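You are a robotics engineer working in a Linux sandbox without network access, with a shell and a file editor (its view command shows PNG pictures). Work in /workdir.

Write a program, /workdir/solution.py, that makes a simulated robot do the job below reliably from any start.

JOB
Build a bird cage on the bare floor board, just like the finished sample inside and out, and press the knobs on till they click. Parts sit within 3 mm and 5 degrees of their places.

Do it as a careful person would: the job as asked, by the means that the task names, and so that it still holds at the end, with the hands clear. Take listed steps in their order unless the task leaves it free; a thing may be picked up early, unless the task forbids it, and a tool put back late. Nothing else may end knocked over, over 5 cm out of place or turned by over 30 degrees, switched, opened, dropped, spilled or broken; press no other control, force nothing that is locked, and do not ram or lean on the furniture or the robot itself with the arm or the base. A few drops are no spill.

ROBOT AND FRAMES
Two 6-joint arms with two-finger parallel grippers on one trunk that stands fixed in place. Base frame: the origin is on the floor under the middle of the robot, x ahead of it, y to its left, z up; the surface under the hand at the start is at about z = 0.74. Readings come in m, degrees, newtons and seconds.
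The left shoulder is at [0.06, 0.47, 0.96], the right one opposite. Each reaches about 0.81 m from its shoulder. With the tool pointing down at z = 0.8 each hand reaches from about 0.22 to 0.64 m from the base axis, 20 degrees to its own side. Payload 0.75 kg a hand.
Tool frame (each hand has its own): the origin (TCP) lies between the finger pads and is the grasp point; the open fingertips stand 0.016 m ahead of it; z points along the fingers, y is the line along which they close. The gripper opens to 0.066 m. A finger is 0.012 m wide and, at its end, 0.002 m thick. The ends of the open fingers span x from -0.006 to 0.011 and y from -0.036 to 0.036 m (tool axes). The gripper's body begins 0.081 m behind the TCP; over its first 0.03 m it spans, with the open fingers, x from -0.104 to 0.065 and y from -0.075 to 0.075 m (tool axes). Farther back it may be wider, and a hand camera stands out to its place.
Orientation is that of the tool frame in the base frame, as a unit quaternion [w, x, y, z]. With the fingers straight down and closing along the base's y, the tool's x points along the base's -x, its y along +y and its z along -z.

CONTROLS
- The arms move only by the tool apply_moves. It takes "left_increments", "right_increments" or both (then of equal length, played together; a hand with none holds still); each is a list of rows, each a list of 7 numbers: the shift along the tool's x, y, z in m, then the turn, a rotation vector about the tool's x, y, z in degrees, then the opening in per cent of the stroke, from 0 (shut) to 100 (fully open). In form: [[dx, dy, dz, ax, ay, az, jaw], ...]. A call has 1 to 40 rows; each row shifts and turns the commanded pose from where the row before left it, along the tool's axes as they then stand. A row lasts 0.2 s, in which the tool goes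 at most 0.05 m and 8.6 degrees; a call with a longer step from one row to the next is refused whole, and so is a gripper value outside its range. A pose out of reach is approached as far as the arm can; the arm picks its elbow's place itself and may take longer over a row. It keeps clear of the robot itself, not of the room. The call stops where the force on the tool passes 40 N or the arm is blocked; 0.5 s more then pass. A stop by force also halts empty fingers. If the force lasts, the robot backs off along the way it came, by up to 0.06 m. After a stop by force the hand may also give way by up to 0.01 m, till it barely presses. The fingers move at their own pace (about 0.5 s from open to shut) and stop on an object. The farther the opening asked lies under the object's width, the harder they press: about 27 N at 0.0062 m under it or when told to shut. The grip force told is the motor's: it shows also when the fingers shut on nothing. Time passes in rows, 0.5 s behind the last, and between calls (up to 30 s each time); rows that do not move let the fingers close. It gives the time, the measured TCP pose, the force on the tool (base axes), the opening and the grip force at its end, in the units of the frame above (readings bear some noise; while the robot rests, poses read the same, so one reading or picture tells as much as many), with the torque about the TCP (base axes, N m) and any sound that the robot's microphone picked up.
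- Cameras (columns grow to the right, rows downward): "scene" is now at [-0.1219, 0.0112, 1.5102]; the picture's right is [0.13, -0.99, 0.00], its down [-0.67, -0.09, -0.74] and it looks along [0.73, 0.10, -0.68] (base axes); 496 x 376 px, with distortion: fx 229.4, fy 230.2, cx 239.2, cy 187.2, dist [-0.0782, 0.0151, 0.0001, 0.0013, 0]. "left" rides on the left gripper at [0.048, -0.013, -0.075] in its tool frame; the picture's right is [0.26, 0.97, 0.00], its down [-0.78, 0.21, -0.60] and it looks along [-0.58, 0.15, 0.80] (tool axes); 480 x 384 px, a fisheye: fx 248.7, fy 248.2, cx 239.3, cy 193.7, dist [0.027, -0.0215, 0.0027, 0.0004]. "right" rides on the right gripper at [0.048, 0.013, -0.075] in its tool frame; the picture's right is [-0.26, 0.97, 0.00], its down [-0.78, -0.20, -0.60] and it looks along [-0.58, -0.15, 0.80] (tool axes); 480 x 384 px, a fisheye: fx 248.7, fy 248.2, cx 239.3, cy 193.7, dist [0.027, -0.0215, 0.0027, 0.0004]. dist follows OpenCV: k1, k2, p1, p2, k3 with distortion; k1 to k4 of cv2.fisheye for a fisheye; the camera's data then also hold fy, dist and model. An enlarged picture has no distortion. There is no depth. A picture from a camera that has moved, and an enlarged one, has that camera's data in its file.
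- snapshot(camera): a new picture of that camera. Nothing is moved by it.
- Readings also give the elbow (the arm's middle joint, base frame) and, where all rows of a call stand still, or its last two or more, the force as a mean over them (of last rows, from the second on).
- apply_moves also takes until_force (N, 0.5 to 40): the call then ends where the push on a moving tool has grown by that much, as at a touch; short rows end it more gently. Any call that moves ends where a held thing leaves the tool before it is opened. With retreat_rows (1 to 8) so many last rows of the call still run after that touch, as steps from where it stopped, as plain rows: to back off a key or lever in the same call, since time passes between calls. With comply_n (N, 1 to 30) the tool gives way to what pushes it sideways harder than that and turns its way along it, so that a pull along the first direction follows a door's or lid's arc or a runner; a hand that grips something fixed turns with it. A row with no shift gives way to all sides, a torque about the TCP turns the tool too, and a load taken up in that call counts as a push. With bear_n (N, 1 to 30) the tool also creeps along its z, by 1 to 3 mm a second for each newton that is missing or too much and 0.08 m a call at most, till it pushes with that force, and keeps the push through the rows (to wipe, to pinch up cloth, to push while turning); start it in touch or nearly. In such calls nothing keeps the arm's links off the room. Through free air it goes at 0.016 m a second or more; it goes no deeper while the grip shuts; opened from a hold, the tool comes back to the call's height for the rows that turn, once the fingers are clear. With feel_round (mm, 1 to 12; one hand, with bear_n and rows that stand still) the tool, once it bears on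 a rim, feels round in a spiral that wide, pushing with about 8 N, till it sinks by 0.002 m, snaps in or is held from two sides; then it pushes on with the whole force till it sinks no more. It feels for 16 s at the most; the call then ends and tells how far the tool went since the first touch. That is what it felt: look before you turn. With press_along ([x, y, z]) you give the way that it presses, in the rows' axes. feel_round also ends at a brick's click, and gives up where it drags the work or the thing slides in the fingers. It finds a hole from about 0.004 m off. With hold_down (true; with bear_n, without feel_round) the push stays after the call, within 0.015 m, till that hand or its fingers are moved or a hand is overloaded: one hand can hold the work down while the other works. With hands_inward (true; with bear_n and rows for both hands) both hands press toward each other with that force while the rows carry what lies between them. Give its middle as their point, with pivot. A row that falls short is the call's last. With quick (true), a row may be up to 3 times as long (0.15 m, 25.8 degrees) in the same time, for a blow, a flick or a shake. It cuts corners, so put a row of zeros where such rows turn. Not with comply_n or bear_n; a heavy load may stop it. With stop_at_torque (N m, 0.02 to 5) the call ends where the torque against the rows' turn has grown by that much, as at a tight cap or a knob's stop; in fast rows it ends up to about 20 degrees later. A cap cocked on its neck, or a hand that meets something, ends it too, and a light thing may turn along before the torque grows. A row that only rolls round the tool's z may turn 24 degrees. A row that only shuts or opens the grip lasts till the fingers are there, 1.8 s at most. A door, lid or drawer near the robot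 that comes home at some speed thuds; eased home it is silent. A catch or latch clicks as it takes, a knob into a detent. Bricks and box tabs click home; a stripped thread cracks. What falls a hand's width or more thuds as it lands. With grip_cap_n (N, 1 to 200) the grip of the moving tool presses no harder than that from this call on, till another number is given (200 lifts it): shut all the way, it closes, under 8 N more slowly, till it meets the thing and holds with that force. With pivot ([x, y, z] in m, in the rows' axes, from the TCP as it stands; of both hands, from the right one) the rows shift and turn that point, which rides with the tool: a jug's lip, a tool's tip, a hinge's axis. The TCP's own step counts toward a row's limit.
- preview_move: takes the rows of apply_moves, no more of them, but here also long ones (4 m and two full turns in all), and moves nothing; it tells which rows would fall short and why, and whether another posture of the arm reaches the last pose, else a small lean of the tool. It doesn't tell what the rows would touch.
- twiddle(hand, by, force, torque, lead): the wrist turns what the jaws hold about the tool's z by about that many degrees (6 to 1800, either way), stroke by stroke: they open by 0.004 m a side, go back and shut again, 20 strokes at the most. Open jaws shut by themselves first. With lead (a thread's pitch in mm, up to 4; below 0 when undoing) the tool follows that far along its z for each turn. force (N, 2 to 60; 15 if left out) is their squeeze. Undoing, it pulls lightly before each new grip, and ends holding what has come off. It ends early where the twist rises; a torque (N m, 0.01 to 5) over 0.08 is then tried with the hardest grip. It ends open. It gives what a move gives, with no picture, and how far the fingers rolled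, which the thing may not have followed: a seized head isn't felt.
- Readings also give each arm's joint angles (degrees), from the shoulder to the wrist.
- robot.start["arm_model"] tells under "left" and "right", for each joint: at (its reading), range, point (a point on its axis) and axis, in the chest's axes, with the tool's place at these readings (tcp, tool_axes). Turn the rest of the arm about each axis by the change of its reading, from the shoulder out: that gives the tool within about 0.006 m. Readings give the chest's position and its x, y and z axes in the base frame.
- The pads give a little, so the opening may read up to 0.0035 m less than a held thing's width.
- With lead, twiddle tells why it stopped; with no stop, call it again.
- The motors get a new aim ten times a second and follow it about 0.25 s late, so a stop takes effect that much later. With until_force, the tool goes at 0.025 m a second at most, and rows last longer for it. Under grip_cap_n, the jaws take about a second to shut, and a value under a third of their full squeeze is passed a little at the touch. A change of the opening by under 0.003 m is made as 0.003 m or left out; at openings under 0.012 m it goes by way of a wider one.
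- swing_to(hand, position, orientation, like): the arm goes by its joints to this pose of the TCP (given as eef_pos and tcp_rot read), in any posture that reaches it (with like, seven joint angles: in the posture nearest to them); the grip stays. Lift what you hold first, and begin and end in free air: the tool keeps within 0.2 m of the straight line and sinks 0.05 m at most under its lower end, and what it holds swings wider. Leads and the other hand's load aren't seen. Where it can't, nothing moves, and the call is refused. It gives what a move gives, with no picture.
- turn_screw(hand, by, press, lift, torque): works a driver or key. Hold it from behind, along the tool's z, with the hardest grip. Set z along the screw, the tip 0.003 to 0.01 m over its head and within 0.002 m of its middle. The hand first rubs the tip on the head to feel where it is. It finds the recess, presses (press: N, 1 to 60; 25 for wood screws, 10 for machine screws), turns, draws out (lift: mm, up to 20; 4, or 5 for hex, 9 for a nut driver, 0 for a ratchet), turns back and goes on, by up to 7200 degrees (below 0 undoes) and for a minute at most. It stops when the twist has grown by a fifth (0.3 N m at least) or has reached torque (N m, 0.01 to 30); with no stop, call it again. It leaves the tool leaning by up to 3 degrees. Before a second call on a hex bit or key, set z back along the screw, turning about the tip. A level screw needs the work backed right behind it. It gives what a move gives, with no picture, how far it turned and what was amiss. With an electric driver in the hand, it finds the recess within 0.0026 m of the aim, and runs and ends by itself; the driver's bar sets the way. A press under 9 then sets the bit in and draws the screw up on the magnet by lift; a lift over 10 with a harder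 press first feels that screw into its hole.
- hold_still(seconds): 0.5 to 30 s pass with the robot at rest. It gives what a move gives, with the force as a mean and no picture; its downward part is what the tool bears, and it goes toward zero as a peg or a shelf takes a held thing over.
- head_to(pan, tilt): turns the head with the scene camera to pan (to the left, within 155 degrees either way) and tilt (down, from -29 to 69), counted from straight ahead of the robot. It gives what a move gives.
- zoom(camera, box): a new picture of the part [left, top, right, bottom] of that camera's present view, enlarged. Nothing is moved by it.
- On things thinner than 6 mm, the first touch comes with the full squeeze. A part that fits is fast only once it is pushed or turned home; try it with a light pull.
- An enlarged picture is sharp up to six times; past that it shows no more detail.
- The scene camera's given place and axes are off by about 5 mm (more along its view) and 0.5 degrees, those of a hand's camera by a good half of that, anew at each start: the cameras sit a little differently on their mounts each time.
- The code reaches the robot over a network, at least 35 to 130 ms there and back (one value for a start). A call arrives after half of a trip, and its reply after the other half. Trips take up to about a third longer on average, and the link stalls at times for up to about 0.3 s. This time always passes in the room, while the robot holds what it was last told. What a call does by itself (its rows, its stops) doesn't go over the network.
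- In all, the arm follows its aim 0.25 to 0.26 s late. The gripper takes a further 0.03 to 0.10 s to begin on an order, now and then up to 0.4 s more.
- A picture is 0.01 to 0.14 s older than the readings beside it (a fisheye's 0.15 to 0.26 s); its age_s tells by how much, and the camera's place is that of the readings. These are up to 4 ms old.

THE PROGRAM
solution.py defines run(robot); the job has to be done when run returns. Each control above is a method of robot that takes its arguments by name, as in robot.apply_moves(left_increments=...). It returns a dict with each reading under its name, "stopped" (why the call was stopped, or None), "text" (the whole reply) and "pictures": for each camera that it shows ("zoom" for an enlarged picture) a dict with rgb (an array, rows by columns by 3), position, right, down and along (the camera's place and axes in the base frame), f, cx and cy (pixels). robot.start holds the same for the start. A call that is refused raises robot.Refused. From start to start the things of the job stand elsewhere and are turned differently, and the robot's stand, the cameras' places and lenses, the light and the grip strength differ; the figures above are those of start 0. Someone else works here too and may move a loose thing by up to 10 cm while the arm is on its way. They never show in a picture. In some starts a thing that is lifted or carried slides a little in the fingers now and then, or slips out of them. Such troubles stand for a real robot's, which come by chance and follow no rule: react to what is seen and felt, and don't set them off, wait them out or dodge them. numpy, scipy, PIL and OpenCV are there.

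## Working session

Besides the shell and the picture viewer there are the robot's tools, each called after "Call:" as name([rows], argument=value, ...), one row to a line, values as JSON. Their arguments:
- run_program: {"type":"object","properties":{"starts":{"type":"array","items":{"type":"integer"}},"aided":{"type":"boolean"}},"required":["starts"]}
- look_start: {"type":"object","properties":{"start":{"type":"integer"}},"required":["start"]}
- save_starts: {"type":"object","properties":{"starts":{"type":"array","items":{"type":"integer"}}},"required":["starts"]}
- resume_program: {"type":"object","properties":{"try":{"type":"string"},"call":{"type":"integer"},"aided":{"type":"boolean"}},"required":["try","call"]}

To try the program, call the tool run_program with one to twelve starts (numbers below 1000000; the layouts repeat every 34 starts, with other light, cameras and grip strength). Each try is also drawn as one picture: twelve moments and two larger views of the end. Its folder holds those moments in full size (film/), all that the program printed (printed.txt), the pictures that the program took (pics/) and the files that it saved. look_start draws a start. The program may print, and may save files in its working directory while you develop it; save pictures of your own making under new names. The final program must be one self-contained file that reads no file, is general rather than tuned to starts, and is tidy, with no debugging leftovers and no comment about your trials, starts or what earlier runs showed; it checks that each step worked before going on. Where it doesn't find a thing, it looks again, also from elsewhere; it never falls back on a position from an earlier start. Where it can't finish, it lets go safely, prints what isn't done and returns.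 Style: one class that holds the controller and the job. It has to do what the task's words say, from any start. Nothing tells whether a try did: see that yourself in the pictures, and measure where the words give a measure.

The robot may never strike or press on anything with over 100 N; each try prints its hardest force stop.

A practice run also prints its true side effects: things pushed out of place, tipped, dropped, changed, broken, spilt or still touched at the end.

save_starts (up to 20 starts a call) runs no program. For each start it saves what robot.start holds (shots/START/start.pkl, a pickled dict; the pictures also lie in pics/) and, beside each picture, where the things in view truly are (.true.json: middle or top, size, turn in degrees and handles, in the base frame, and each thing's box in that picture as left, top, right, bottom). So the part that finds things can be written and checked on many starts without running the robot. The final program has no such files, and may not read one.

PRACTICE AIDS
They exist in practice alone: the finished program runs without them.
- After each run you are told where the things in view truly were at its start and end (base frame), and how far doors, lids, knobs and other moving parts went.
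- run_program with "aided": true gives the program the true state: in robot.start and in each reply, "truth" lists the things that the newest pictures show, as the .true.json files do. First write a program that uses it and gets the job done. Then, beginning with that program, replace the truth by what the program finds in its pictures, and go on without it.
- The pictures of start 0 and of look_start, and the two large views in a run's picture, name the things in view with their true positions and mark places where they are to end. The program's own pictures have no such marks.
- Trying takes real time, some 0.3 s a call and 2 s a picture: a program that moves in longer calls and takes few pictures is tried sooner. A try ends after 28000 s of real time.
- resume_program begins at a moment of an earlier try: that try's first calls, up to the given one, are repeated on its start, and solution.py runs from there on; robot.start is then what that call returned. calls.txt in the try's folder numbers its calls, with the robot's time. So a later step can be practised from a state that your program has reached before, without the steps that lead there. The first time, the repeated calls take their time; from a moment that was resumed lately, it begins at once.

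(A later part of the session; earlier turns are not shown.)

```bash
cd /workdir; cat src/e_move.py; cat src/d_arm.py
```

```text
# ---------------------------------------------------------------- the robot at its job

class CageBuilder:
    """Controls the arms and the cameras, and builds the cage. A step that fails raises RuntimeError."""

    def __init__(self, robot):
        self.robot = robot
        self.chance = np.random.default_rng(0)
        self.belief = SimpleNamespace(frames=[], cov=np.zeros((0, 0)))
        self.arms = [self.new_arm("left", -1), self.new_arm("right", 1)]
        self.read(robot.start)
        for arm in self.arms:
            arm.camera = self.new_camera(arm.name, robot.start["pictures"][arm.name], arm.tool)
            arm.bracket = arm.camera.local.copy()
            loosen(self.belief, arm.camera, 5, 0.3)
        self.head = self.edge = self.site = None
        self.stale = True  # whether some thing's place has to be found anew
        self.things = [frame("platform", kind="platform")]  # those whose places are known
        self.kit, self.fallen, self.clicks = [], [], 0
        self.pulls = 0
        self.setbacks = 0  # steps that have failed since a part was last put in its place
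        self.board = self.new_group("board", "board")
        self.sample = self.new_group("board", "sample", DESIGN)
        self.racks = [self.new_group(kind, kind, RACKED[kind]) for kind in RACKED]
        for name in ("roof", "cup", "knob 1", "knob 2", "knob 3", "knob 4"):
            self.new_group(name.split()[0], name)
        self.parts = [thing for thing in self.kit if thing.kind in {kind for kind, *_ in DESIGN}
                      and thing.parent is not self.sample]
        for part in self.parts:
            part.rack, part.racked = part.parent, part.local.copy()
            if part.parent:
                self.seat(part, part.parent, world(part))
        self.places = [frame(kind, flat(*np.multiply(place, MM), yaw), self.board, kind) for kind, place, yaw, _ in DESIGN]
        for place, (*_, symmetry) in zip(self.places, DESIGN):
            place.symmetry, place.part, place.fast, place.tries = symmetry, None, place.kind != "knob", 0

    def new_arm(self, name, side):
        arm = SimpleNamespace(name=name, side=side, signs=np.array([side, 1, 1, side, 1, side]), seats=[], links=[],
                              mount=shift(0.06, -0.47 * side, 0.96), jaw=100.0, squeeze=200, aim=None,
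                              adrift=True, held=None, grip_width=0.0, opening=STROKE, visited=[],
                              drift=np.zeros(6), friction=np.ones(6))
        arm.shoulder = link = frame(name + " shoulder", arm.mount)
        loosen(self.belief, link, 4, 0.35)
        for k, (axis, kind, deviation) in enumerate(zip(JOINT_AXES, LINK_KINDS, JOINT_DOUBT)):
            arm.seats.append(frame(f"{name} joint {k}", parent=link))
            link = frame(f"{name} link {k}", parent=arm.seats[-1], kind=kind)
            loosen(self.belief, link, 0, deviation * np.eye(3)[axis])
            arm.links.append(link)
        arm.tool = frame(name + " hand", TOOL, link, "hand")
        loosen(self.belief, arm.tool, 0.3, 0.06)
        arm.fingers = [frame(f"{name} finger {s}", parent=arm.tool, kind=f"finger {s}") for s in (1, -1)]
        arm.body = [link for link in arm.links if link.shape] + [arm.tool] + arm.fingers
        return arm

    def new_camera(self, name, lens, parent=None):
        camera = frame(name, parent=parent)
        put(camera, lens_pose(lens))
        camera.lens, camera.tint, camera.tints = lens, np.zeros(2), []
        self.view_of(camera, lens)
        return camera

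    def new_group(self, kind, name, riders=()):
        """A thing that rests on the table, with others that ride on it; its place is still unknown."""
        lead = frame(name, RESTS[kind], kind=kind)
        self.kit += [lead] + [frame(f"{sort} {k + 1} of the {name}", flat(*np.multiply(place, MM), yaw), lead, sort)
                              for k, (sort, place, yaw, *_) in enumerate(riders)]
        return lead

    def group_of(self, lead):
        return [lead] + [thing for thing in self.kit if thing is not lead and rides_on(thing, lead)]

    def other(self, arm):
        return self.arms[arm is self.arms[0]]

    # ------------------------------------------------------------ readings

    def call(self, control, **arguments):
        reply = getattr(self.robot, control)(**arguments)
        if "left_eef_pos" in reply:
            self.read(reply)
        return reply

    def read(self, reply):
        for arm in self.arms:
            arm.joints = np.delete(reply[arm.name + "_joint angles"], 2) * arm.signs
            turn = Rotation.from_quat(np.roll(reply[arm.name + "_tcp_rot"], -1)).as_matrix()
            self.refine_joints(arm, pose(reply[arm.name + "_eef_pos"], turn), 0.05)
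            arm.width = reply[arm.name + "_gripper_width"]
            for finger, side in zip(arm.fingers, (1, -1)):
                finger.local = shift(0, side * arm.width / 2)

    @staticmethod
    def refine_joints(arm, tool, degrees):
        """Make the rounded joint readings agree with a reading of the tool's pose that is good to so many degrees."""
        links = chain(arm.mount, arm.joints)
        weight = 1 / np.repeat([0.1 * MM, degrees * DEG], 3)
        rates = joint_rates(links, tool[:3, 3]) * DEG * weight[:, None]
        arm.joints = arm.joints + np.linalg.solve(rates.T @ rates + np.eye(6) / 0.04 ** 2,
                                                  rates.T @ (weight * difference(tool, links[6])))
        for seat, link, axis, angle in zip(arm.seats, LINKS, JOINT_AXES, arm.joints):
            seat.local = link @ about(axis, angle)

    @staticmethod
    def offsets(arm):
        """How far the joints truly stand from their readings."""
        return rotvec(np.array([link.local for link in arm.links]))[np.arange(6), JOINT_AXES] / DEG

    def links_at(self, arm, joints):
        return chain(world(arm.shoulder), joints + self.offsets(arm))

    def joints_for(self, arm, tools):
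        return wrap(postures(world(arm.shoulder), tools) - self.offsets(arm))

    # ------------------------------------------------------------ room to move

    def obstacles(self, arm, but=(), other_arm=True):
        things = self.things + (self.other(arm).body if other_arm else [])
        return boxes_of([thing for thing in things if thing is not arm.held and thing not in but])

    def arm_boxes(self, arm, joints, width=None):
        """The boxes of the arm and its hand for each set of joint angles."""
        links = self.links_at(arm, joints)
        width = np.broadcast_to(max(arm.width, arm.jaw * STROKE / 100) if width is None else width, len(links))
        carriers = [links[:, k] for k, kind in enumerate(LINK_KINDS) if kind] + [links[:, 6]]
        for side in (1, -1):
            carriers.append(links[:, 6].copy())
            carriers[-1][:, :3, 3] += side * width[:, None] / 2 * links[:, 6, :3, 1]
        poses = np.concatenate([T[:, None] @ part.shape.middles for T, part in zip(carriers, arm.body)], 1)
        return poses, np.concatenate([part.shape.halves for part in arm.body])

    def gaps(self, arm, joints, obstacles, width=None, enough=0.04):
        return least_gaps(*self.arm_boxes(arm, joints, width), obstacles, True, enough)

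    def loaded_gaps(self, arm, joints, obstacles):
        gaps = self.gaps(arm, joints, obstacles)
        if arm.held:
            poses = self.links_at(arm, joints)[:, 6:] @ arm.held.local @ arm.held.shape.middles
            gaps = np.minimum(gaps, least_gaps(poses, arm.held.shape.halves, obstacles))
        return gaps

    def exits(self, arm, joints):
        """Joint angles that lead up and out of a posture."""
        T = self.links_at(arm, joints)[6]
        tools = [shift(z=up) @ T @ shift(z=-back) for up in (0.03, 0.07, 0.12, 0.18, 0.25) for back in (0, 0.06)]
        lifted = self.joints_for(arm, np.array(tools))[:, int(joints[4] < 0)]
        raised = joints - np.outer((8, 16, 24, 34), (0, 1, -0.5, 0, 0, 0))
        return np.vstack([lifted[np.isfinite(awkwardness(lifted))], raised])

    def route(self, arm, goal, margin=0.02):
        """Joint angles to pass through on a free way to the goal, from a random road map that is checked lazily."""
        obstacles, ends = self.obstacles(arm), np.array([arm.joints, goal])
        end_gaps = self.loaded_gaps(arm, ends, obstacles)
        ups = self.links_at(arm, ends)[:, 6, 2, :3]
        steady = 0.8 if arm.held and arm.held.kind in ("cup", "roof") else 0

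        def free(joints):
            away = length((joints[:, None] - ends) * JOINT_SWEEP)
            need = np.minimum(margin, (np.minimum(end_gaps - 0.003, end_gaps / 2) + 0.08 * np.maximum(away - 0.03, 0)).min(1))
            tools = self.links_at(arm, joints)[:, 6]
            level = (tools[:, 2, :3] @ ups.T).max(1) > steady * ups[0] @ ups[1]
            return (self.loaded_gaps(arm, joints, obstacles) >= need) & level & (tools[:, 0, 3] > 0.12)

        exits = [self.exits(arm, joints) for joints in ends]
        nodes, blocked, clear = ends, {}, set()
        for count, spread in ((0, 0), (40, 0.3), (80, 0.7), (120, 1.4)):
            first, last = [side[self.chance.integers(len(side), size=count)] for side in exits]
            more = first + np.clip(self.chance.uniform(-0.3, 1.3, (count, 1)), 0, 1) * (last - first)
            more += spread * self.chance.uniform(0, 1, (count, 1)) * (
                self.chance.standard_normal((count, 6)) * (18, 16, 22, 14, 16, 16) + (0, -16, 6, 0, 0, 0))
            more = np.vstack([more, *exits]) if count and len(nodes) == 2 else more
            more = more[np.isfinite(awkwardness(more))]
            nodes = np.vstack([nodes, more[free(more)]]) if len(more) else nodes
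            spans = length((nodes[:, None] - nodes) * JOINT_SWEEP)
            cost = spans + 0.06 + sum(nearness(nodes * JOINT_SWEEP, spot * JOINT_SWEEP) for spot in blocked.values())
            for _ in range(1 + count // 2):
                for i, j in blocked:
                    cost[i, j] = cost[j, i] = 0
                before, way = dijkstra(cost, indices=1, return_predecessors=True)[1], [0]
                if before[0] < 0:
                    break
                while way[-1] != 1:
                    way.append(before[way[-1]])
                for i, j in zip(way, way[1:]):
                    if (i, j) not in clear:
                        steps = np.linspace(nodes[i], nodes[j], 3 + int(spans[i, j] / 0.012))
                        hits = steps[~free(steps)]
                        if len(hits):
                            blocked[i, j] = hits[len(hits) // 2]
                            cost += nearness(nodes * JOINT_SWEEP, blocked[i, j] * JOINT_SWEEP)
                            break
                        clear.add((i, j))
                else:
                    return nodes[way]
        return None

    # ------------------------------------------------------------ moving

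    def paced(self, arm, knots, pace):
        """Joint angles for each row along the knots, easing in and out; a pace of 1 is about 0.15 m/s."""
        tools = self.links_at(arm, knots)[:, 6]
        turns = length(rotvec(inv(tools[:-1]) @ tools[1:])) / DEG
        steps = np.max([length(np.diff(tools[:, :3, 3], axis=0)) / 0.03, turns / 5.5,
                        np.abs(np.diff(knots, axis=0)).max(1) / 7], axis=0)
        total = np.r_[0, np.cumsum(steps + 1e-9)]
        count = int(1.2 * total[-1] / pace) + 2
        speed = np.minimum(np.minimum(np.arange(count) + 1, count - np.arange(count) - 0.5), 3.5)
        return np.stack([np.interp(np.cumsum(speed) / speed.sum() * total[-1], total, q) for q in knots.T], 1)

    def drive(self, arm, path, force=(0, 0, 0), touching=False):
        """Command joint angles row by row, ahead of them by their lag; with a force, so that the tool pushes so."""
        rows, steps = [], np.diff(np.vstack([arm.joints, path]), axis=0)
        for k, (joints, direction) in enumerate(zip(path, np.sign(steps) * (np.abs(steps).sum(0) > LEAST_TURNS))):
            links = chain(arm.mount, joints)
            rates = joint_rates(links, links[6, :3, 3])
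            torques = gravity_torques(links) - (k + 1) / len(path) * np.dot(force, rates[:3])
            band = SOFTNESS[1] + SOFTNESS[2] * np.abs(torques)
            command = joints - SOFTNESS[0] * torques + direction * band * arm.friction
            start, goal = arm.aim, nudged(chain(arm.mount, command)[6], -arm.drift)
            twist = difference(goal, start)
            count = 1 + int(max(length(twist[:3]) / 0.049, length(twist[3:]) / DEG / 8.4))
            for part in np.arange(1, count + 1) / count:
                row = inv(arm.aim) @ between(start, goal, part)
                rows.append([*row[:3, 3].tolist(), *(rotvec(row) / DEG).tolist(), arm.jaw])
                arm.aim = arm.aim @ row
        stopped = self.send(arm, rows)
        errors = (arm.joints - path[-1]) * np.abs(direction)
        if not touching and not stopped and np.abs(errors).max() < 2:
            most = np.repeat([2 * MM, 0.45 * DEG], 3)
            arm.drift += (0.1 if self.parked(arm) else 0.27) * np.clip(rates @ errors * DEG, -most, most)
            arm.friction = np.clip(arm.friction - 0.03 * np.clip(errors, -0.45, 0.45) * direction / band, 0.6, 1.6)
        return stopped

    def send(self, arm, rows, **options):
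        """Run rows, and tell whether they were stopped; the commanded pose is then no longer known well."""
        for first in range(0, len(rows), 40):
            reply = self.call("apply_moves", **{arm.name + "_increments": rows[first:first + 40]}, **options)
            self.clicks += any(sound in reply["text"].partition("heard")[2] for sound in ("snap", "click"))
            if reply["stopped"]:
                arm.aim, arm.adrift = chain(arm.mount, arm.joints)[6], True
                break
        loosen(self.belief, arm.tool, 0.08, 0.02)
        if arm.held and (arm.width < 0.3 * arm.grip_width or "left the tool" in str(reply["stopped"])):
            part, arm.held = arm.held, None
            self.lose(part)
            raise RuntimeError(f"the {part.name} has slipped out of the fingers")
        return bool(reply["stopped"])

    def swing(self, arm, joints):
        """Go to joint angles by the robot's own joint move, after which the commanded pose is known."""
        T = chain(arm.mount, joints)[6]
        turn = np.roll(Rotation.from_matrix(T[:3, :3]).as_quat(), 1)
        try:
            self.call("swing_to", hand=arm.name, position=T[:3, 3].tolist(), orientation=turn.tolist(),
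                      like=np.insert(joints * arm.signs, 2, 0).tolist())
        except self.robot.Refused as refusal:
            raise RuntimeError(f"the {arm.name} arm can't swing: {refusal}") from refusal
        arm.aim, arm.adrift = T, False

    def travel(self, arm, goal):
        """Go through free air to the joint angles."""
        for _ in range(3):
            if arm.adrift and self.loaded_gaps(arm, arm.joints[None], self.obstacles(arm))[0] > 0.02:
                self.swing(arm, arm.joints)
            way = self.route(arm, goal)
            if way is None and not self.parked(self.other(arm)) and not self.other(arm).held:
                self.park(self.other(arm))
                way = self.route(arm, goal)
            if way is None:
                way = self.route(arm, goal, 0.008)
            if way is None:
                raise RuntimeError(f"the {arm.name} arm finds no free way")
            legs = [self.paced(arm, np.linspace(a, b, 12), 0.8 if arm.held else 1.2) for a, b in zip(way, way[1:])]
            self.drive(arm, np.vstack(legs))
            arm.tool.local = TOOL.copy()
            loosen(self.belief, arm.tool, 0.3, 0.06, afresh=True)
            if np.abs(arm.joints - goal).max() < 3 and not arm.adrift:
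                return
            arm.adrift = True
        raise RuntimeError(f"the {arm.name} arm doesn't get to its goal")

    def line(self, arm, *goals):
        """Joint angles that take the tool along straight lines through the poses; None if it can't go so."""
        tools = [world(arm.tool)]
        for goal in goals:
            start, twist = tools[-1], difference(goal, tools[-1])
            count = 1 + int(length(twist[:3]) / 0.008 + length(twist[3:]) / DEG / 3)
            tools += [between(start, goal, part) for part in np.arange(1, count + 1) / count]
        knots = self.joints_for(arm, np.array(tools) @ inv(arm.tool.local) @ TOOL)[:, int(arm.joints[4] < 0)]
        knots[0] = arm.joints
        inside = np.all((knots > JOINT_LIMITS[0] + 1) & (knots < JOINT_LIMITS[1] - 1))
        return knots if inside and np.abs(np.diff(knots, axis=0)).max() < 20 else None

    def slide(self, arm, *goals, pace=0.4, **how):
        knots = self.line(arm, *goals)
        if knots is None:
            raise RuntimeError(f"the {arm.name} arm can't move straight there")
        return self.drive(arm, self.paced(arm, knots, pace), **how)

    def set_jaws(self, arm, width, squeeze=None):
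        """Open or shut the fingers to a width, pressing no harder than the squeeze."""
        arm.jaw = float(np.clip(100 * width / STROKE, 0, 100))
        options = {} if squeeze in (None, arm.squeeze) else {"grip_cap_n": squeeze}
        arm.squeeze = squeeze or arm.squeeze
        return self.send(arm, [[0.0] * 6 + [arm.jaw]] * 3, **options)

    @staticmethod
    def parking(arm):
        return np.array([-8.0 * arm.side, -25, 100, 0, 95, 0])

    def parked(self, arm):
        return np.abs(arm.joints - self.parking(arm)).max() < 4

    def park(self, arm):
        if not self.parked(arm):
            self.travel(arm, self.parking(arm))

# ---------------------------------------------------------------- the arms' kinematics

JOINT_AXES = (2, 1, 1, 2, 1, 2)
LINKS = (shift(), shift(), shift(0.06, 0, 0.3), shift(0, 0, 0.2), shift(0, 0, 0.1), shift())
LINK_KINDS = (None, "upper arm", "forearm", "wrist", "knuckle", None)
TOOL = shift(0, 0, 0.2)
JOINT_LIMITS = np.array([(-175, -104, 2, -175, -105, -175), (175, 70, 178, 175, 126, 175)])
JOINT_DOUBT = (0.7, 0.6, 0.7, 2.2, 1.7, 4.0)
JOINT_SWEEP = np.array([0.55, 0.55, 0.45, 0.25, 0.3, 0.15]) * DEG  # about how far a degree moves the hand and its load
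STROKE = 0.066
# Each link's mass (kg) and where it lies.
MASSES = ((0, (0, 0, 0)), (0.8, (0.02, 0, 0.2)), (0.32, (0, 0, 0.1)), (0.41, (0, 0, 0.05)), (0.12, (0, 0, 0.045)),
          (0.85, (-0.015, 0, 0.1)))
# Degrees that each joint gives per N m, and that it trails by friction without load and per N m.
SOFTNESS = np.array([(0.15, 0.15, 0.11, 0.4, 0.4, 0.4), (0.15, 0.2, 0.16, 0.2, 0.13, 0.23), (0, 0.08, 0.07, 0, 0.3, 0)])
LEAST_TURNS = (0.04, 0.07, 0.12, 0.1, 0.1, 0.12)  # a joint asked to turn by less is better left at rest


def chain(shoulder, joints):
    """The poses of the six links and the tool, along the third axis from the end."""
    joints, T, out = np.asarray(joints, float), shoulder, []
    for k, (link, axis) in enumerate(zip(LINKS, JOINT_AXES)):
        T = T @ link @ about(axis, joints[..., k])
        out.append(T)
    return np.stack(out + [T @ TOOL], -3)


def joint_rates(links, point):
    """How a turn of each joint by one radian moves the point (rows 0 to 2) and turns it (rows 3 to 5)."""
    axes = np.array([links[k, :3, axis] for k, axis in enumerate(JOINT_AXES)])
    return np.hstack([np.cross(axes, point - links[:6, :3, 3]), axes]).T


def gravity_torques(links):
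    torques = np.zeros(6)
    for k, (mass, place) in enumerate(MASSES):
        torques[:k + 1] -= 9.81 * mass * joint_rates(links, apply(links[k], place))[2, :k + 1]
    return torques


def postures(shoulder, tools):
    """Both sets of joint angles, with the elbow up, for each tool pose; NaN where it is out of reach."""
    T = inv(shoulder) @ tools
    wrist = T[..., :3, 3] - TOOL[2, 3] * T[..., :3, 2]
    upper, lean = np.hypot(0.06, 0.3), np.arctan2(0.06, 0.3)
    cosine = (np.sum(wrist * wrist, -1) - upper ** 2 - 0.09) / (0.6 * upper)
    bend = np.where(np.abs(cosine) < 1, np.arccos(np.clip(cosine, -1, 1)), np.nan)
    waist = np.arctan2(wrist[..., 1], wrist[..., 0]) / DEG
    lift = (np.arctan2(length(wrist[..., :2]), wrist[..., 2]) - lean
            - np.arctan2(0.3 * np.sin(bend), upper + 0.3 * np.cos(bend))) / DEG
    elbow = (bend + lean) / DEG
    M = about(1, -lift - elbow) @ about(2, -waist) @ T
    return np.stack([np.stack([waist, lift, elbow, np.arctan2(s * M[..., 1, 2], s * M[..., 0, 2]) / DEG,
                               s * np.arccos(np.clip(M[..., 2, 2], -1, 1)) / DEG,
                               np.arctan2(s * M[..., 2, 1], -s * M[..., 2, 0]) / DEG], -1) for s in (1, -1)], -2)


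def awkwardness(joints):
    """Small for an easy posture, growing toward a stretched arm, a straight wrist and the joints' ends."""
    room = np.minimum(joints - JOINT_LIMITS[0], JOINT_LIMITS[1] - joints).min(-1)
    elbow, wrist = joints[..., 2], np.abs(joints[..., 4])
    cost = (np.maximum(55 - elbow, 0) / 20) ** 2 + (np.maximum(30 - wrist, 0) / 15) ** 2 \
        + (np.maximum(20 - room, 0) / 12) ** 2 + (joints[..., 3] / 120) ** 2 + (joints[..., 5] / 300) ** 2 \
        + 0.7 * (joints[..., 4] < 0)
    return np.where((room > 4) & (elbow > 23) & (wrist > 7), cost, np.inf)


def boxes_of(things, base=None):
    """The poses and half sizes of the things' boxes, in the base frame or as seen from the given pose."""
    if not things:
        return np.zeros((0, 4, 4)), np.zeros((0, 3))
    poses = np.concatenate([world(thing) @ thing.shape.middles for thing in things])
    return poses if base is None else inv(base) @ poses, np.concatenate([thing.shape.halves for thing in things])


def heaped(poses, halves):
    """Rows of box poses as one set of boxes."""
    return poses.reshape(-1, 4, 4), np.tile(halves, (len(poses), 1))


def swept(thing, poses):
    return heaped(np.asarray(poses)[:, None] @ thing.shape.middles, thing.shape.halves)


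def least_gaps(poses, halves, obstacles, table=True, enough=0.04):
    """For each row of box poses, the least gap to the obstacles' boxes and to the table."""
    gaps = np.full(len(poses), enough)
    if table:
        gaps = np.minimum(gaps, (poses[..., 2, 3] - np.sum(np.abs(poses[..., 2, :3]) * halves, -1)).min(1) - TABLE_Z)
    middles, radii = poses[..., :3, 3], length(halves) + enough
    pairs = [np.zeros((0, 3), int)]
    for k, (T, half) in enumerate(zip(*obstacles)):
        near = np.argwhere(length(np.maximum(np.abs((middles - T[:3, 3]) @ T[:3, :3]) - half, 0)) < radii)
        pairs.append(np.c_[near, np.full(len(near), k)])
    row, box, other = np.concatenate(pairs).T
    if len(row):
        np.minimum.at(gaps, row, box_gaps(poses[row, box], halves[box], obstacles[0][other], obstacles[1][other]))
    return gaps


def nearness(nodes, spot):
    """A cost for the straight way between each two nodes that grows as it passes near a blocked spot."""
    products = (nodes - spot) @ (nodes - spot).T
    squares = np.diag(products)[:, None]
    spans, ahead = squares + squares.T - 2 * products + 1e-9, squares - products
    part = np.clip(ahead / spans, 0, 1)
    return 0.1 * np.exp(-(squares - 2 * part * ahead + part * part * spans) / 0.08 ** 2)
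```

```bash
cd /workdir; cat src/c_vision.py
```

```text
# ---------------------------------------------------------------- fitting shapes to pictures

# Each stuff's hue as (log red/green, log blue/green): over-exposed, pale and deep, and the leeway round these.
HUES = {GREEN: ([(-0.10, -0.12), (-0.17, -0.19), (-0.25, -0.27)], 0.045),
        BROWN: ([(0.17, -0.27), (0.27, -0.17), (0.66, -0.68)], 0.07),
        PALE: ([(-0.02, -0.25), (0.17, -0.40), (0.22, -0.65)], 0.07),
        RED: ([(0.35, -0.11), (0.72, -0.14), (1.08, -0.28)], 0.10),
        TEAL: ([(-0.25, -0.06), (-0.45, -0.09), (-0.70, -0.10)], 0.07),
        DARK: ([(-0.04, -0.10), (-0.04, -0.10), (-0.04, 0.04)], 0.09)}
TABLE_HUE = np.array([-0.20, -0.22])


def hue_distances():
    """A table of how many leeways each hue lies from each stuff, for plain and for over-exposed pixels."""
    grid = np.stack(np.meshgrid(*[np.arange(-128, 128) / 80] * 2, indexing="ij"), -1)
    table = np.zeros((2, 256, 256, 8), np.float32)
    for stuff, (corners, leeway) in HUES.items():
        washed, plain = [np.linalg.norm(grid[:, :, None] - np.linspace(a, b, 16), axis=-1).min(-1) / leeway
                         for a, b in zip(corners, corners[1:])]
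        table[0, ..., stuff], table[1, ..., stuff] = plain, np.minimum(plain, washed)
    return table


HUE_DISTANCES = hue_distances()


def lens_pose(lens):
    axes = Rotation.from_matrix(np.array([lens["right"], lens["down"], lens["along"]], float).T)
    return pose(lens["position"], axes.as_matrix())


def project(lens, points):
    """Pixels of points that are given in the camera's frame."""
    x, y, z = np.atleast_2d(points).T
    k = lens.get("dist")
    if lens.get("model") == "fisheye":
        r = np.hypot(x, y) + 1e-12
        t = np.arctan2(r, z)
        gain = t * (1 + k[0] * t ** 2 + k[1] * t ** 4 + k[2] * t ** 6 + k[3] * t ** 8) / r
        x, y = x * gain, y * gain
    else:
        x, y = x / np.maximum(z, 1e-3), y / np.maximum(z, 1e-3)
        if lens.get("model") == "radial":
            r = x * x + y * y
            gain = 1 + k[0] * r + k[1] * r * r
            x, y = (x * gain + 2 * k[2] * x * y + k[3] * (r + 2 * x * x),
                    y * gain + k[2] * (r + 2 * y * y) + 2 * k[3] * x * y)
    return np.stack([lens["f"] * x + lens["cx"], lens.get("fy", lens["f"]) * y + lens["cy"]], 1)


def sight_lines(view, uv):
    """The rays through pixels, in the base frame."""
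    lens = view.lens
    matrix = np.array([[lens["f"], 0, lens["cx"]], [0, lens.get("fy", lens["f"]), lens["cy"]], [0, 0, 1]])
    undo = cv2.fisheye.undistortPoints if lens.get("model") == "fisheye" else cv2.undistortPoints
    plain = undo(np.asarray(uv, float).reshape(-1, 1, 2), matrix, np.array(lens.get("dist", np.zeros(4)), float))
    return unit(np.c_[plain.reshape(-1, 2), np.ones(len(plain))]) @ world(view.camera)[:3, :3].T


def pixels(view, points):
    return project(view.lens, apply(inv(world(view.camera)), np.atleast_2d(points)))


def hues(colours):
    logs = np.log(colours + 4.0)
    return logs[..., [0, 2]] - logs[..., 1:2]


def likeness(colours, tint):
    """How well each colour goes with each stuff, from 0 to 1, along a new last axis."""
    level = colours.max(-1)
    index = np.clip(np.rint((hues(colours) - tint) * 80) + 128, 0, 255).astype(int)
    far = HUE_DISTANCES[(level > 235).astype(int), index[..., 0], index[..., 1]] / (0.9 + 12 / (level[..., None] + 8))
    like = 1 / (1 + np.square(far * far / 4))
    like[..., DARK] *= level < 150
    return like


def colour_cast(view):
    """How the table's hue in a picture differs from the usual one; None if too little of it shows."""
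    colours = cv2.blur(view.rgb, (5, 5))[2::6, 2::6]
    rows, columns = np.indices(colours.shape[:2]) * 6 + 2
    rays, eye = sight_lines(view, np.c_[columns.ravel(), rows.ravel()]), world(view.camera)[:3, 3]
    spots = eye + rays * ((TABLE_Z - eye[2]) / np.minimum(rays[:, 2:], -0.01))
    colours = colours.reshape(-1, 3)
    hue = hues(colours)
    table = (np.abs(spots[:, 0] - 0.55) < 0.25) & (np.abs(spots[:, 1]) < 0.5) & (np.abs(colours[:, 1] - 140) < 90)
    table &= (hue[:, 0] < -0.04) & (hue[:, 1] < -0.08) & (hue.sum(1) < -0.24) & (hue.sum(1) > -0.65)
    return np.median(hue[table], 0) - TABLE_HUE if table.sum() > 100 else None


def table_edge(view):
    """The table's front edge, as the line that gives x from y."""
    xs, ys = np.arange(0.17, 0.6, 0.003), np.arange(-0.36, 0.4, 0.008)
    spots = np.array([(x, y, TABLE_Z - 0.025) for y in ys for x in xs])
    uv = pixels(view, spots).reshape(len(ys), len(xs), 2).astype(np.float32)
    green = likeness(cv2.remap(view.rgb, uv, None, cv2.INTER_LINEAR), view.camera.tint)[..., GREEN] > 0.4
    fronts = xs[ndimage.binary_opening(green, np.ones((3, 5))).argmax(1)]
    half = len(ys) // 2
    slope = np.median((fronts[-half:] - fronts[:half]) / (ys[-half:] - ys[:half]))
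    return np.poly1d([slope, np.median(fronts - slope * ys)])


def cast(things, eye, rays):
    """What rays from the eye meet first: depth, stuff, tone, normal and the thing's number."""
    depth = np.where(rays[:, 2] < -0.05, (TABLE_Z - eye[2]) / np.minimum(rays[:, 2], -0.05), 9.0) + 0.02
    stuff, tone = np.full(len(rays), ANY), np.ones(len(rays))
    normal, owner = np.tile(UP, (len(rays), 1)), np.full(len(rays), -1)
    for number, thing in enumerate(things):
        T = world(thing)
        start, ways = (eye - T[:3, 3]) @ T[:3, :3], rays @ T[:3, :3]
        for part in thing.shape.pieces:
            towards = part.middle - start
            outside = towards @ towards - part.half @ part.half
            near = ways @ towards > (np.sqrt(outside) if outside > 0 else -9)
            near = np.flatnonzero(near & (owner == number) if part.cut else near)
            if not len(near):
                continue
            slope = ways[near] @ part.planes[:, :3].T + 1e-15
            reach = -(part.planes[:, :3] @ start + part.planes[:, 3]) / slope
            ins, outs = np.where(slope < 0, reach, -np.inf), np.where(slope > 0, reach, np.inf)
            enter, leave = ins.max(1), outs.min(1)
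            if part.cut:
                hit = (enter < depth[near] + 1e-6) & (depth[near] < leave)
                found, faces = leave[hit], -part.planes[outs[hit].argmin(1), :3]
            else:
                hit = (enter < leave) & (enter > 0) & (enter < depth[near])
                found, faces = enter[hit], part.planes[ins[hit].argmax(1), :3]
            hit = near[hit]
            depth[hit], normal[hit], owner[hit] = found, faces @ T[:3, :3].T, number
            stuff[hit], tone[hit] = part.stuff, part.tone
    return SimpleNamespace(depth=depth, stuff=stuff, tone=tone * (1 + 0.25 * normal[:, 2]), normal=normal, owner=owner)


def outline(view, thing, gap):
    """Points along a thing's edges that face the camera, some pixels apart, with the edges' directions."""
    T = world(thing)
    eye = apply(inv(T), world(view.camera)[:3, 3])
    ends = []
    for part in thing.shape.pieces:
        a, b, first, second = part.edges.transpose(1, 0, 2)
        facing = [np.sum(n * (eye - a), 1) > 0 for n in (first, second)]
        sharp = (np.sum(first * second, 1) < 0.8) & (part.stuff != DARK)
        shows = sharp if part.cut else (facing[0] != facing[1]) | (sharp & facing[0])
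        ends.append(part.edges[shows & (part.stuff != ROUGH), :2])
    a, b = np.concatenate(ends).transpose(1, 0, 2)
    ray = (a + b) / 2 - eye
    span = np.minimum(length(np.cross(b - a, ray)) / np.sum(ray * ray, 1) * view.lens["f"], 1500)
    total = np.cumsum(span)
    along = np.arange(gap / 2, span.sum(), gap)
    edge = np.searchsorted(total, along)
    part = (total[edge] - along) / span[edge]
    return apply(T, a[edge] + (b - a)[edge] * part[:, None]), unit(b - a)[edge] @ T[:3, :3].T


def in_picture(view, points, margin=4):
    eye = world(view.camera)
    uv = pixels(view, points)
    inside = np.all((uv > margin) & (uv < np.array(view.rgb.shape[1::-1]) - 1 - margin), 1)
    return inside & (unit(points - eye[:3, 3]) @ eye[:3, 2] > 0.5)


def edge_marks(view, things, targets, most=600):
    """The targets' edge points that ought to show in the picture, with the stuff on either side of each."""
    eye = world(view.camera)[:3, 3]
    found = []
    for number, thing in enumerate(targets):
        points, ways = outline(view, thing, 3.0)
        keep = np.flatnonzero(in_picture(view, points)) if len(points) else np.zeros(0, int)
        keep = keep[::1 + len(keep) // most]
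        found.append((points[keep], ways[keep], np.full(len(keep), number)))
    points, ways, target = map(np.concatenate, zip(*found))
    if not len(points):
        return None
    depth, across, uv = length(points - eye), unit(np.cross(points - eye, ways)), pixels(view, points)
    tangent = unit(pixels(view, points + 1e-5 * ways) - uv)
    normal = tangent[:, ::-1] * (1, -1)
    gain = np.sum((pixels(view, points + 1e-5 * across) - uv) * normal, 1) / 1e-5
    step = across / np.where(np.abs(gain) < 1, 1, gain)[:, None]
    beside = np.concatenate([points - 1.5 * step, points + 1.5 * step, points - 1e-5 * across, points + 1e-5 * across])
    hits = cast(things, eye, unit(beside - eye))
    left, right, inner, outer = [SimpleNamespace(**{key: value[k * len(points):(k + 1) * len(points)]
                                                    for key, value in vars(hits).items()}) for k in range(4)]
    seen = (np.abs(inner.depth - depth) < 0.0015) | (np.abs(outer.depth - depth) < 0.0015)
    seen &= np.minimum(inner.depth, outer.depth) > depth - 0.0015
    same, contrast = left.stuff == right.stuff, np.log(right.tone / left.tone)
    seen &= ~same | (np.sum(left.normal * right.normal, 1) < 0.8) | (np.abs(contrast) > 0.2) \
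        | (np.abs(left.depth - right.depth) > 0.02)
    seen &= np.minimum(left.stuff, right.stuff) < DARK
    for side in (left, right):
        seen &= (side.stuff != ROUGH) | (side.depth > depth + 0.01)
    if not seen.any():
        return None
    sides = np.stack([left.stuff, right.stuff])[:, seen] % ROUGH
    sides[(sides == TEAL) & (sides[::-1] == BROWN)] = ANY  # the glossy cup mirrors the board
    return SimpleNamespace(view=view, points=points[seen], push=(across * gain[:, None])[seen], uv=uv[seen],
                           tangent=tangent[seen], normal=normal[seen], target=target[seen], contrast=contrast[seen],
                           sides=sides)


def find_edges(marks, reach):
    """Score each pixel within reach across each mark as the edge that the mark stands for."""
    view, rows = marks.view, np.arange(len(marks.uv))
    offsets = np.arange(-reach - 3, reach + 4)
    line = marks.uv[:, None] + offsets[:, None] * marks.normal[:, None]
    profile = sum(cv2.remap(view.rgb, (line + k * marks.tangent[:, None]).astype(np.float32), None, cv2.INTER_LINEAR,
                            borderMode=cv2.BORDER_REPLICATE) for k in (-1.3, 0, 1.3)) / 3
    change = (profile[:, 2:] - profile[:, :-2]) / (profile[:, 2:] + profile[:, :-2] + 50).mean(2, keepdims=True)
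    light = change.mean(2)
    strength = np.sqrt(light ** 2 + 3 * change.var(2))
    before, peak, after = strength[:, 1:-3], strength[:, 2:-2], strength[:, 3:-1]
    score = np.clip((peak - 0.012) / (peak + 0.03), 0, 1) * (peak >= before) * (peak > after)
    like, same = likeness(profile, view.camera.tint), (marks.sides[0] == marks.sides[1])[:, None]
    for own, rival, window in ((*marks.sides, slice(1, -5)), (*marks.sides[::-1], slice(5, -1))):
        unlike = 1 - np.where(rival == DARK, 0.5, 0.8)[:, None] * like[rows, :, rival] * ~same
        score *= np.where((own == ANY)[:, None], unlike, like[rows, :, own])[:, window]
    wrong_way = (light[:, 2:-2] * marks.contrast[:, None] < 0) & (np.abs(marks.contrast[:, None]) > 0.25)
    marks.score = score * np.where(same, np.where(wrong_way, 0.15, 0.6), 1.0)
    marks.place = offsets[3:-3] + 0.5 * (after - before) / np.maximum(2 * peak - after - before, 1e-6) * (score > 0)


def sensitivity(belief, marks, targets):
    """Pixels that each mark moves across its edge for each of the belief's entries."""
    rates = np.hstack([marks.push, np.cross(marks.points, marks.push)])
    out, camera = np.zeros((len(rates), len(belief.cov))), leverage(belief, marks.view.camera)
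    for number, thing in enumerate(targets):
        out[marks.target == number] = rates[marks.target == number] @ (leverage(belief, thing) - camera)
    return out


def best_guess(J, score, chance):
    """The step, within the deviations, that lays most marks on edges: a narrowing random search."""
    reach = score.shape[1] // 2
    pick = chance.permutation(len(J))[:350]
    J, score = J[pick], score[pick]
    size, axes = np.linalg.svd(J / np.sqrt(len(J)), full_matrices=False)[1:]
    axes, size = axes[size > 0.5][:9].T, size[size > 0.5][:9]
    if not len(size):
        return np.zeros(J.shape[1])
    moves, rows = (J @ axes).astype(np.float32), np.arange(len(J)) * (2 * reach + 3)
    tries, blur = 1.3 * chance.standard_normal((2500, len(size))), max(size.max() / 4, 1.0)
    tries[0] = 0
    while True:
        width = int(2 * blur)
        kernel = -0.5 * (np.arange(-width, width + 1)[None] / blur) ** 2
        field = np.exp(ndimage.grey_dilation(np.log(score + 1e-4), structure=kernel, mode="constant", cval=-9))
        field = np.pad(field, ((0, 0), (1, 1))).ravel()
        at = np.clip(np.rint(tries.astype(np.float32) @ moves.T).astype(int) + reach + 1, 0, 2 * reach + 2)
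        best = tries[np.argsort(0.002 * np.sum(tries ** 2, 1) - field[rows + at].mean(1))[:25]]
        if blur <= 0.8:
            return axes @ best[0]
        jitter = chance.standard_normal((1000, len(size))) * np.minimum(blur / size, 0.7)
        tries = np.vstack([best, np.tile(best, (40, 1)) + jitter * chance.uniform(0.2, 1, (1000, 1))])
        blur = max(blur * 0.65, 0.8)


def shares(marks, targets):
    """Weights that keep one target in one picture from counting for more than some dozens of marks."""
    group = np.concatenate([k * len(targets) + m.target for k, m in enumerate(marks)])
    return np.minimum(1, 40 / np.bincount(group)[group])


def fit(belief, views, things, targets):
    """Update the belief so that the targets' edges lie on those in the pictures; tell how well each one matches."""
    values, axes = np.linalg.eigh(belief.cov)
    root = (axes * np.sqrt(np.abs(values)))[:, values > 1e-13]
    starts = remember(belief)[0]
    past, information = np.zeros(root.shape[1]), np.eye(root.shape[1])
    for stage, blurs in (("search", (1.5, 1.0)), ("wide", (2.5, 1.8, 1.2, 1.0)), ("close", (1.0, 0.8, 0.7, 0.7))):
        marks = [m for m in (edge_marks(view, things, targets) for view in views) if m]
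        if not marks:
            break
        J = np.vstack([sensitivity(belief, m, targets) for m in marks]) @ root
        reach = {"wide": 7, "close": 4}.get(stage) or int(np.clip(3 * np.percentile(length(J), 85), 5, 90))
        for m in marks:
            find_edges(m, reach)
        score, place = np.vstack([m.score for m in marks]), np.vstack([m.place for m in marks])
        step = best_guess(J, score, np.random.default_rng(0)) if stage == "search" else np.zeros(len(past))
        share, rows = shares(marks, targets), np.arange(len(J))
        for blur in blurs:
            nearness = score * np.exp(-0.5 * ((place - (J @ step)[:, None]) / blur) ** 2)
            chosen = nearness.argmax(1)
            weight = nearness[rows, chosen] * share / blur ** 2
            information = J.T @ (J * weight[:, None]) + np.eye(len(past))
            step = np.linalg.solve(information, J.T @ (weight * place[rows, chosen]) - past)
        past = past + step
        for (thing, start), twist in zip(starts, (root @ past).reshape(-1, 6)):
            thing.local = start @ pose(twist[:3], rot(twist[3:]))
    belief.cov = root @ np.linalg.solve(information, root.T)
    hits, target = np.zeros(0), np.zeros(0, int)
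    if marks:
        hits = np.any((score > 0.1) & (np.abs(place - (J @ step)[:, None]) < 1.2), 1)
        target = np.concatenate([m.target for m in marks])
    return SimpleNamespace(match={t.name: hits[target == k].sum() / (np.sum(target == k) + 3) for k, t in enumerate(targets)},
                           count={t.name: np.sum(target == k) for k, t in enumerate(targets)},
                           overall=hits.sum() / (len(hits) + 10), strain=float(length(past)))


def fair_match(thing):
    """The share of a thing's edges that has to be found; the glossy cup and a knob in the fingers show few."""
    return {"cup": 0.24, "knob": 0.28}.get(thing.kind, 0.4)


def unexplained(view, things):
    """The picture's likeness to each stuff, but for what the known things and the robot cover."""
    rows, columns = np.indices(view.rgb[::3, ::3].shape[:2]) * 3 + 1
    rays = sight_lines(view, np.c_[columns.ravel(), rows.ravel()])
    stuff = cast(things, world(view.camera)[:3, 3], rays).stuff.reshape(rows.shape)
    like = likeness(cv2.blur(view.rgb, (2, 2)), view.camera.tint)
    for kind in (BROWN, PALE, RED, TEAL):
        known = np.kron(ndimage.binary_dilation(stuff == kind), np.ones((3, 3), bool))
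        like[..., kind] *= 1 - 0.8 * known[:like.shape[0], :like.shape[1]]
    return like


def likely_poses(views, likes, group, starts, freedom, chance, count=4):
    """Poses, the likeliest first and each with its worth, in which a group of things falls on its own colours.

    The group rides on its first thing. Each start pose is moved level onto such a colour in the first view; the best
    are then varied along and about those of the base's axes that are free.
    """
    parts = [(part, inv(world(group[0])) @ world(thing)) for thing in group for part in thing.shape.pieces
             if not part.cut and part.stuff != ROUGH]
    areas, stuffs = np.array([(part.area, part.stuff) for part, _ in parts]).T
    weights = areas / np.sqrt((stuffs[:, None] == stuffs) @ areas)
    drawn = [parts[k] for k in chance.choice(len(parts), 160, p=weights / weights.sum())]
    points = np.array([apply(T, chance.dirichlet(np.full(len(part.points), 2 / len(part.points))) @ part.points)
                       for part, T in drawn])
    stuff, middle, size = np.array([part.stuff for part, _ in drawn]), points.mean(0), np.ptp(points, axis=0).max()
    points, tries, eye = points - middle, starts @ pose(middle), world(views[0].camera)[:3, 3]
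    anchors, inside = chance.integers(len(points), size=len(tries)), np.zeros(len(tries), bool)
    for kind in np.unique(stuff):
        (rows, columns), own = np.nonzero(likes[0][..., kind] > 0.5), np.flatnonzero(stuff[anchors] == kind)
        if len(rows):
            rays = sight_lines(views[0], np.c_[columns, rows][chance.integers(len(rows), size=len(own))])
            arms = np.einsum("nij,nj->ni", tries[own, :3, :3], points[anchors[own]])
            reach = (tries[own, 2, 3] + arms[:, 2] - eye[2]) / np.minimum(rays[:, 2], -0.01)
            tries[own, :3, 3] = eye + rays * reach[:, None] - arms
            inside[own] = np.all((tries[own, :2, 3] > WORK_AREA[0]) & (tries[own, :2, 3] < WORK_AREA[1]), 1)
    tries, best = tries[inside][:5000], []
    for blur in (0.05, 0.035, 0.02, 0.012, 0.006):
        if not len(tries):
            return []
        spots = (points @ tries[:, :3, :3].transpose(0, 2, 1) + tries[:, None, :3, 3]).reshape(-1, 3)
        worth = -0.15 * np.abs(tries[:, 2, :3]).min(1)  # things come to rest with one of their axes level
        for view, like in zip(views, likes):
            scale = view.lens["f"] / np.median(length(tries[:, :3, 3] - world(view.camera)[:3, 3]))
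            field = np.pad(cv2.GaussianBlur(like, (0, 0), max(blur * size * scale, 0.5)), ((1, 1), (1, 1), (0, 0)))
            u, v = np.clip(np.rint(pixels(view, spots) + 1), 0, np.array(field.shape[1::-1]) - 1).astype(int).T
            worth += field[v, u, np.tile(stuff, len(tries))].reshape(len(tries), -1).mean(1) / len(views)
        best = []
        while len(best) < 3 * count and worth.max() > 0.15:
            best.append((tries[worth.argmax()], worth.max()))
            near = length(tries[:, :3, 3] - best[-1][0][:3, 3]) < 0.15 * size + 0.01
            worth[near & (np.sum(tries[:, :3, :3] * best[-1][0][:3, :3], (1, 2)) > (2.7 if size > 0.05 else -2))] = 0
        tries = np.repeat(np.reshape([T for T, _ in best], (-1, 4, 4)), 150, 0)
        jitter = chance.standard_normal((len(tries), 6)) * np.repeat([size, 2], 3) * blur * freedom
        jitter[::150] = 0
        tries[:, :3, 3] += jitter[:, :3]
        tries[:, :3, :3] = Rotation.from_rotvec(jitter[:, 3:]).as_matrix() @ tries[:, :3, :3] if best else 0
    return [(T @ pose(-middle), worth) for T, worth in best[:count]]
```

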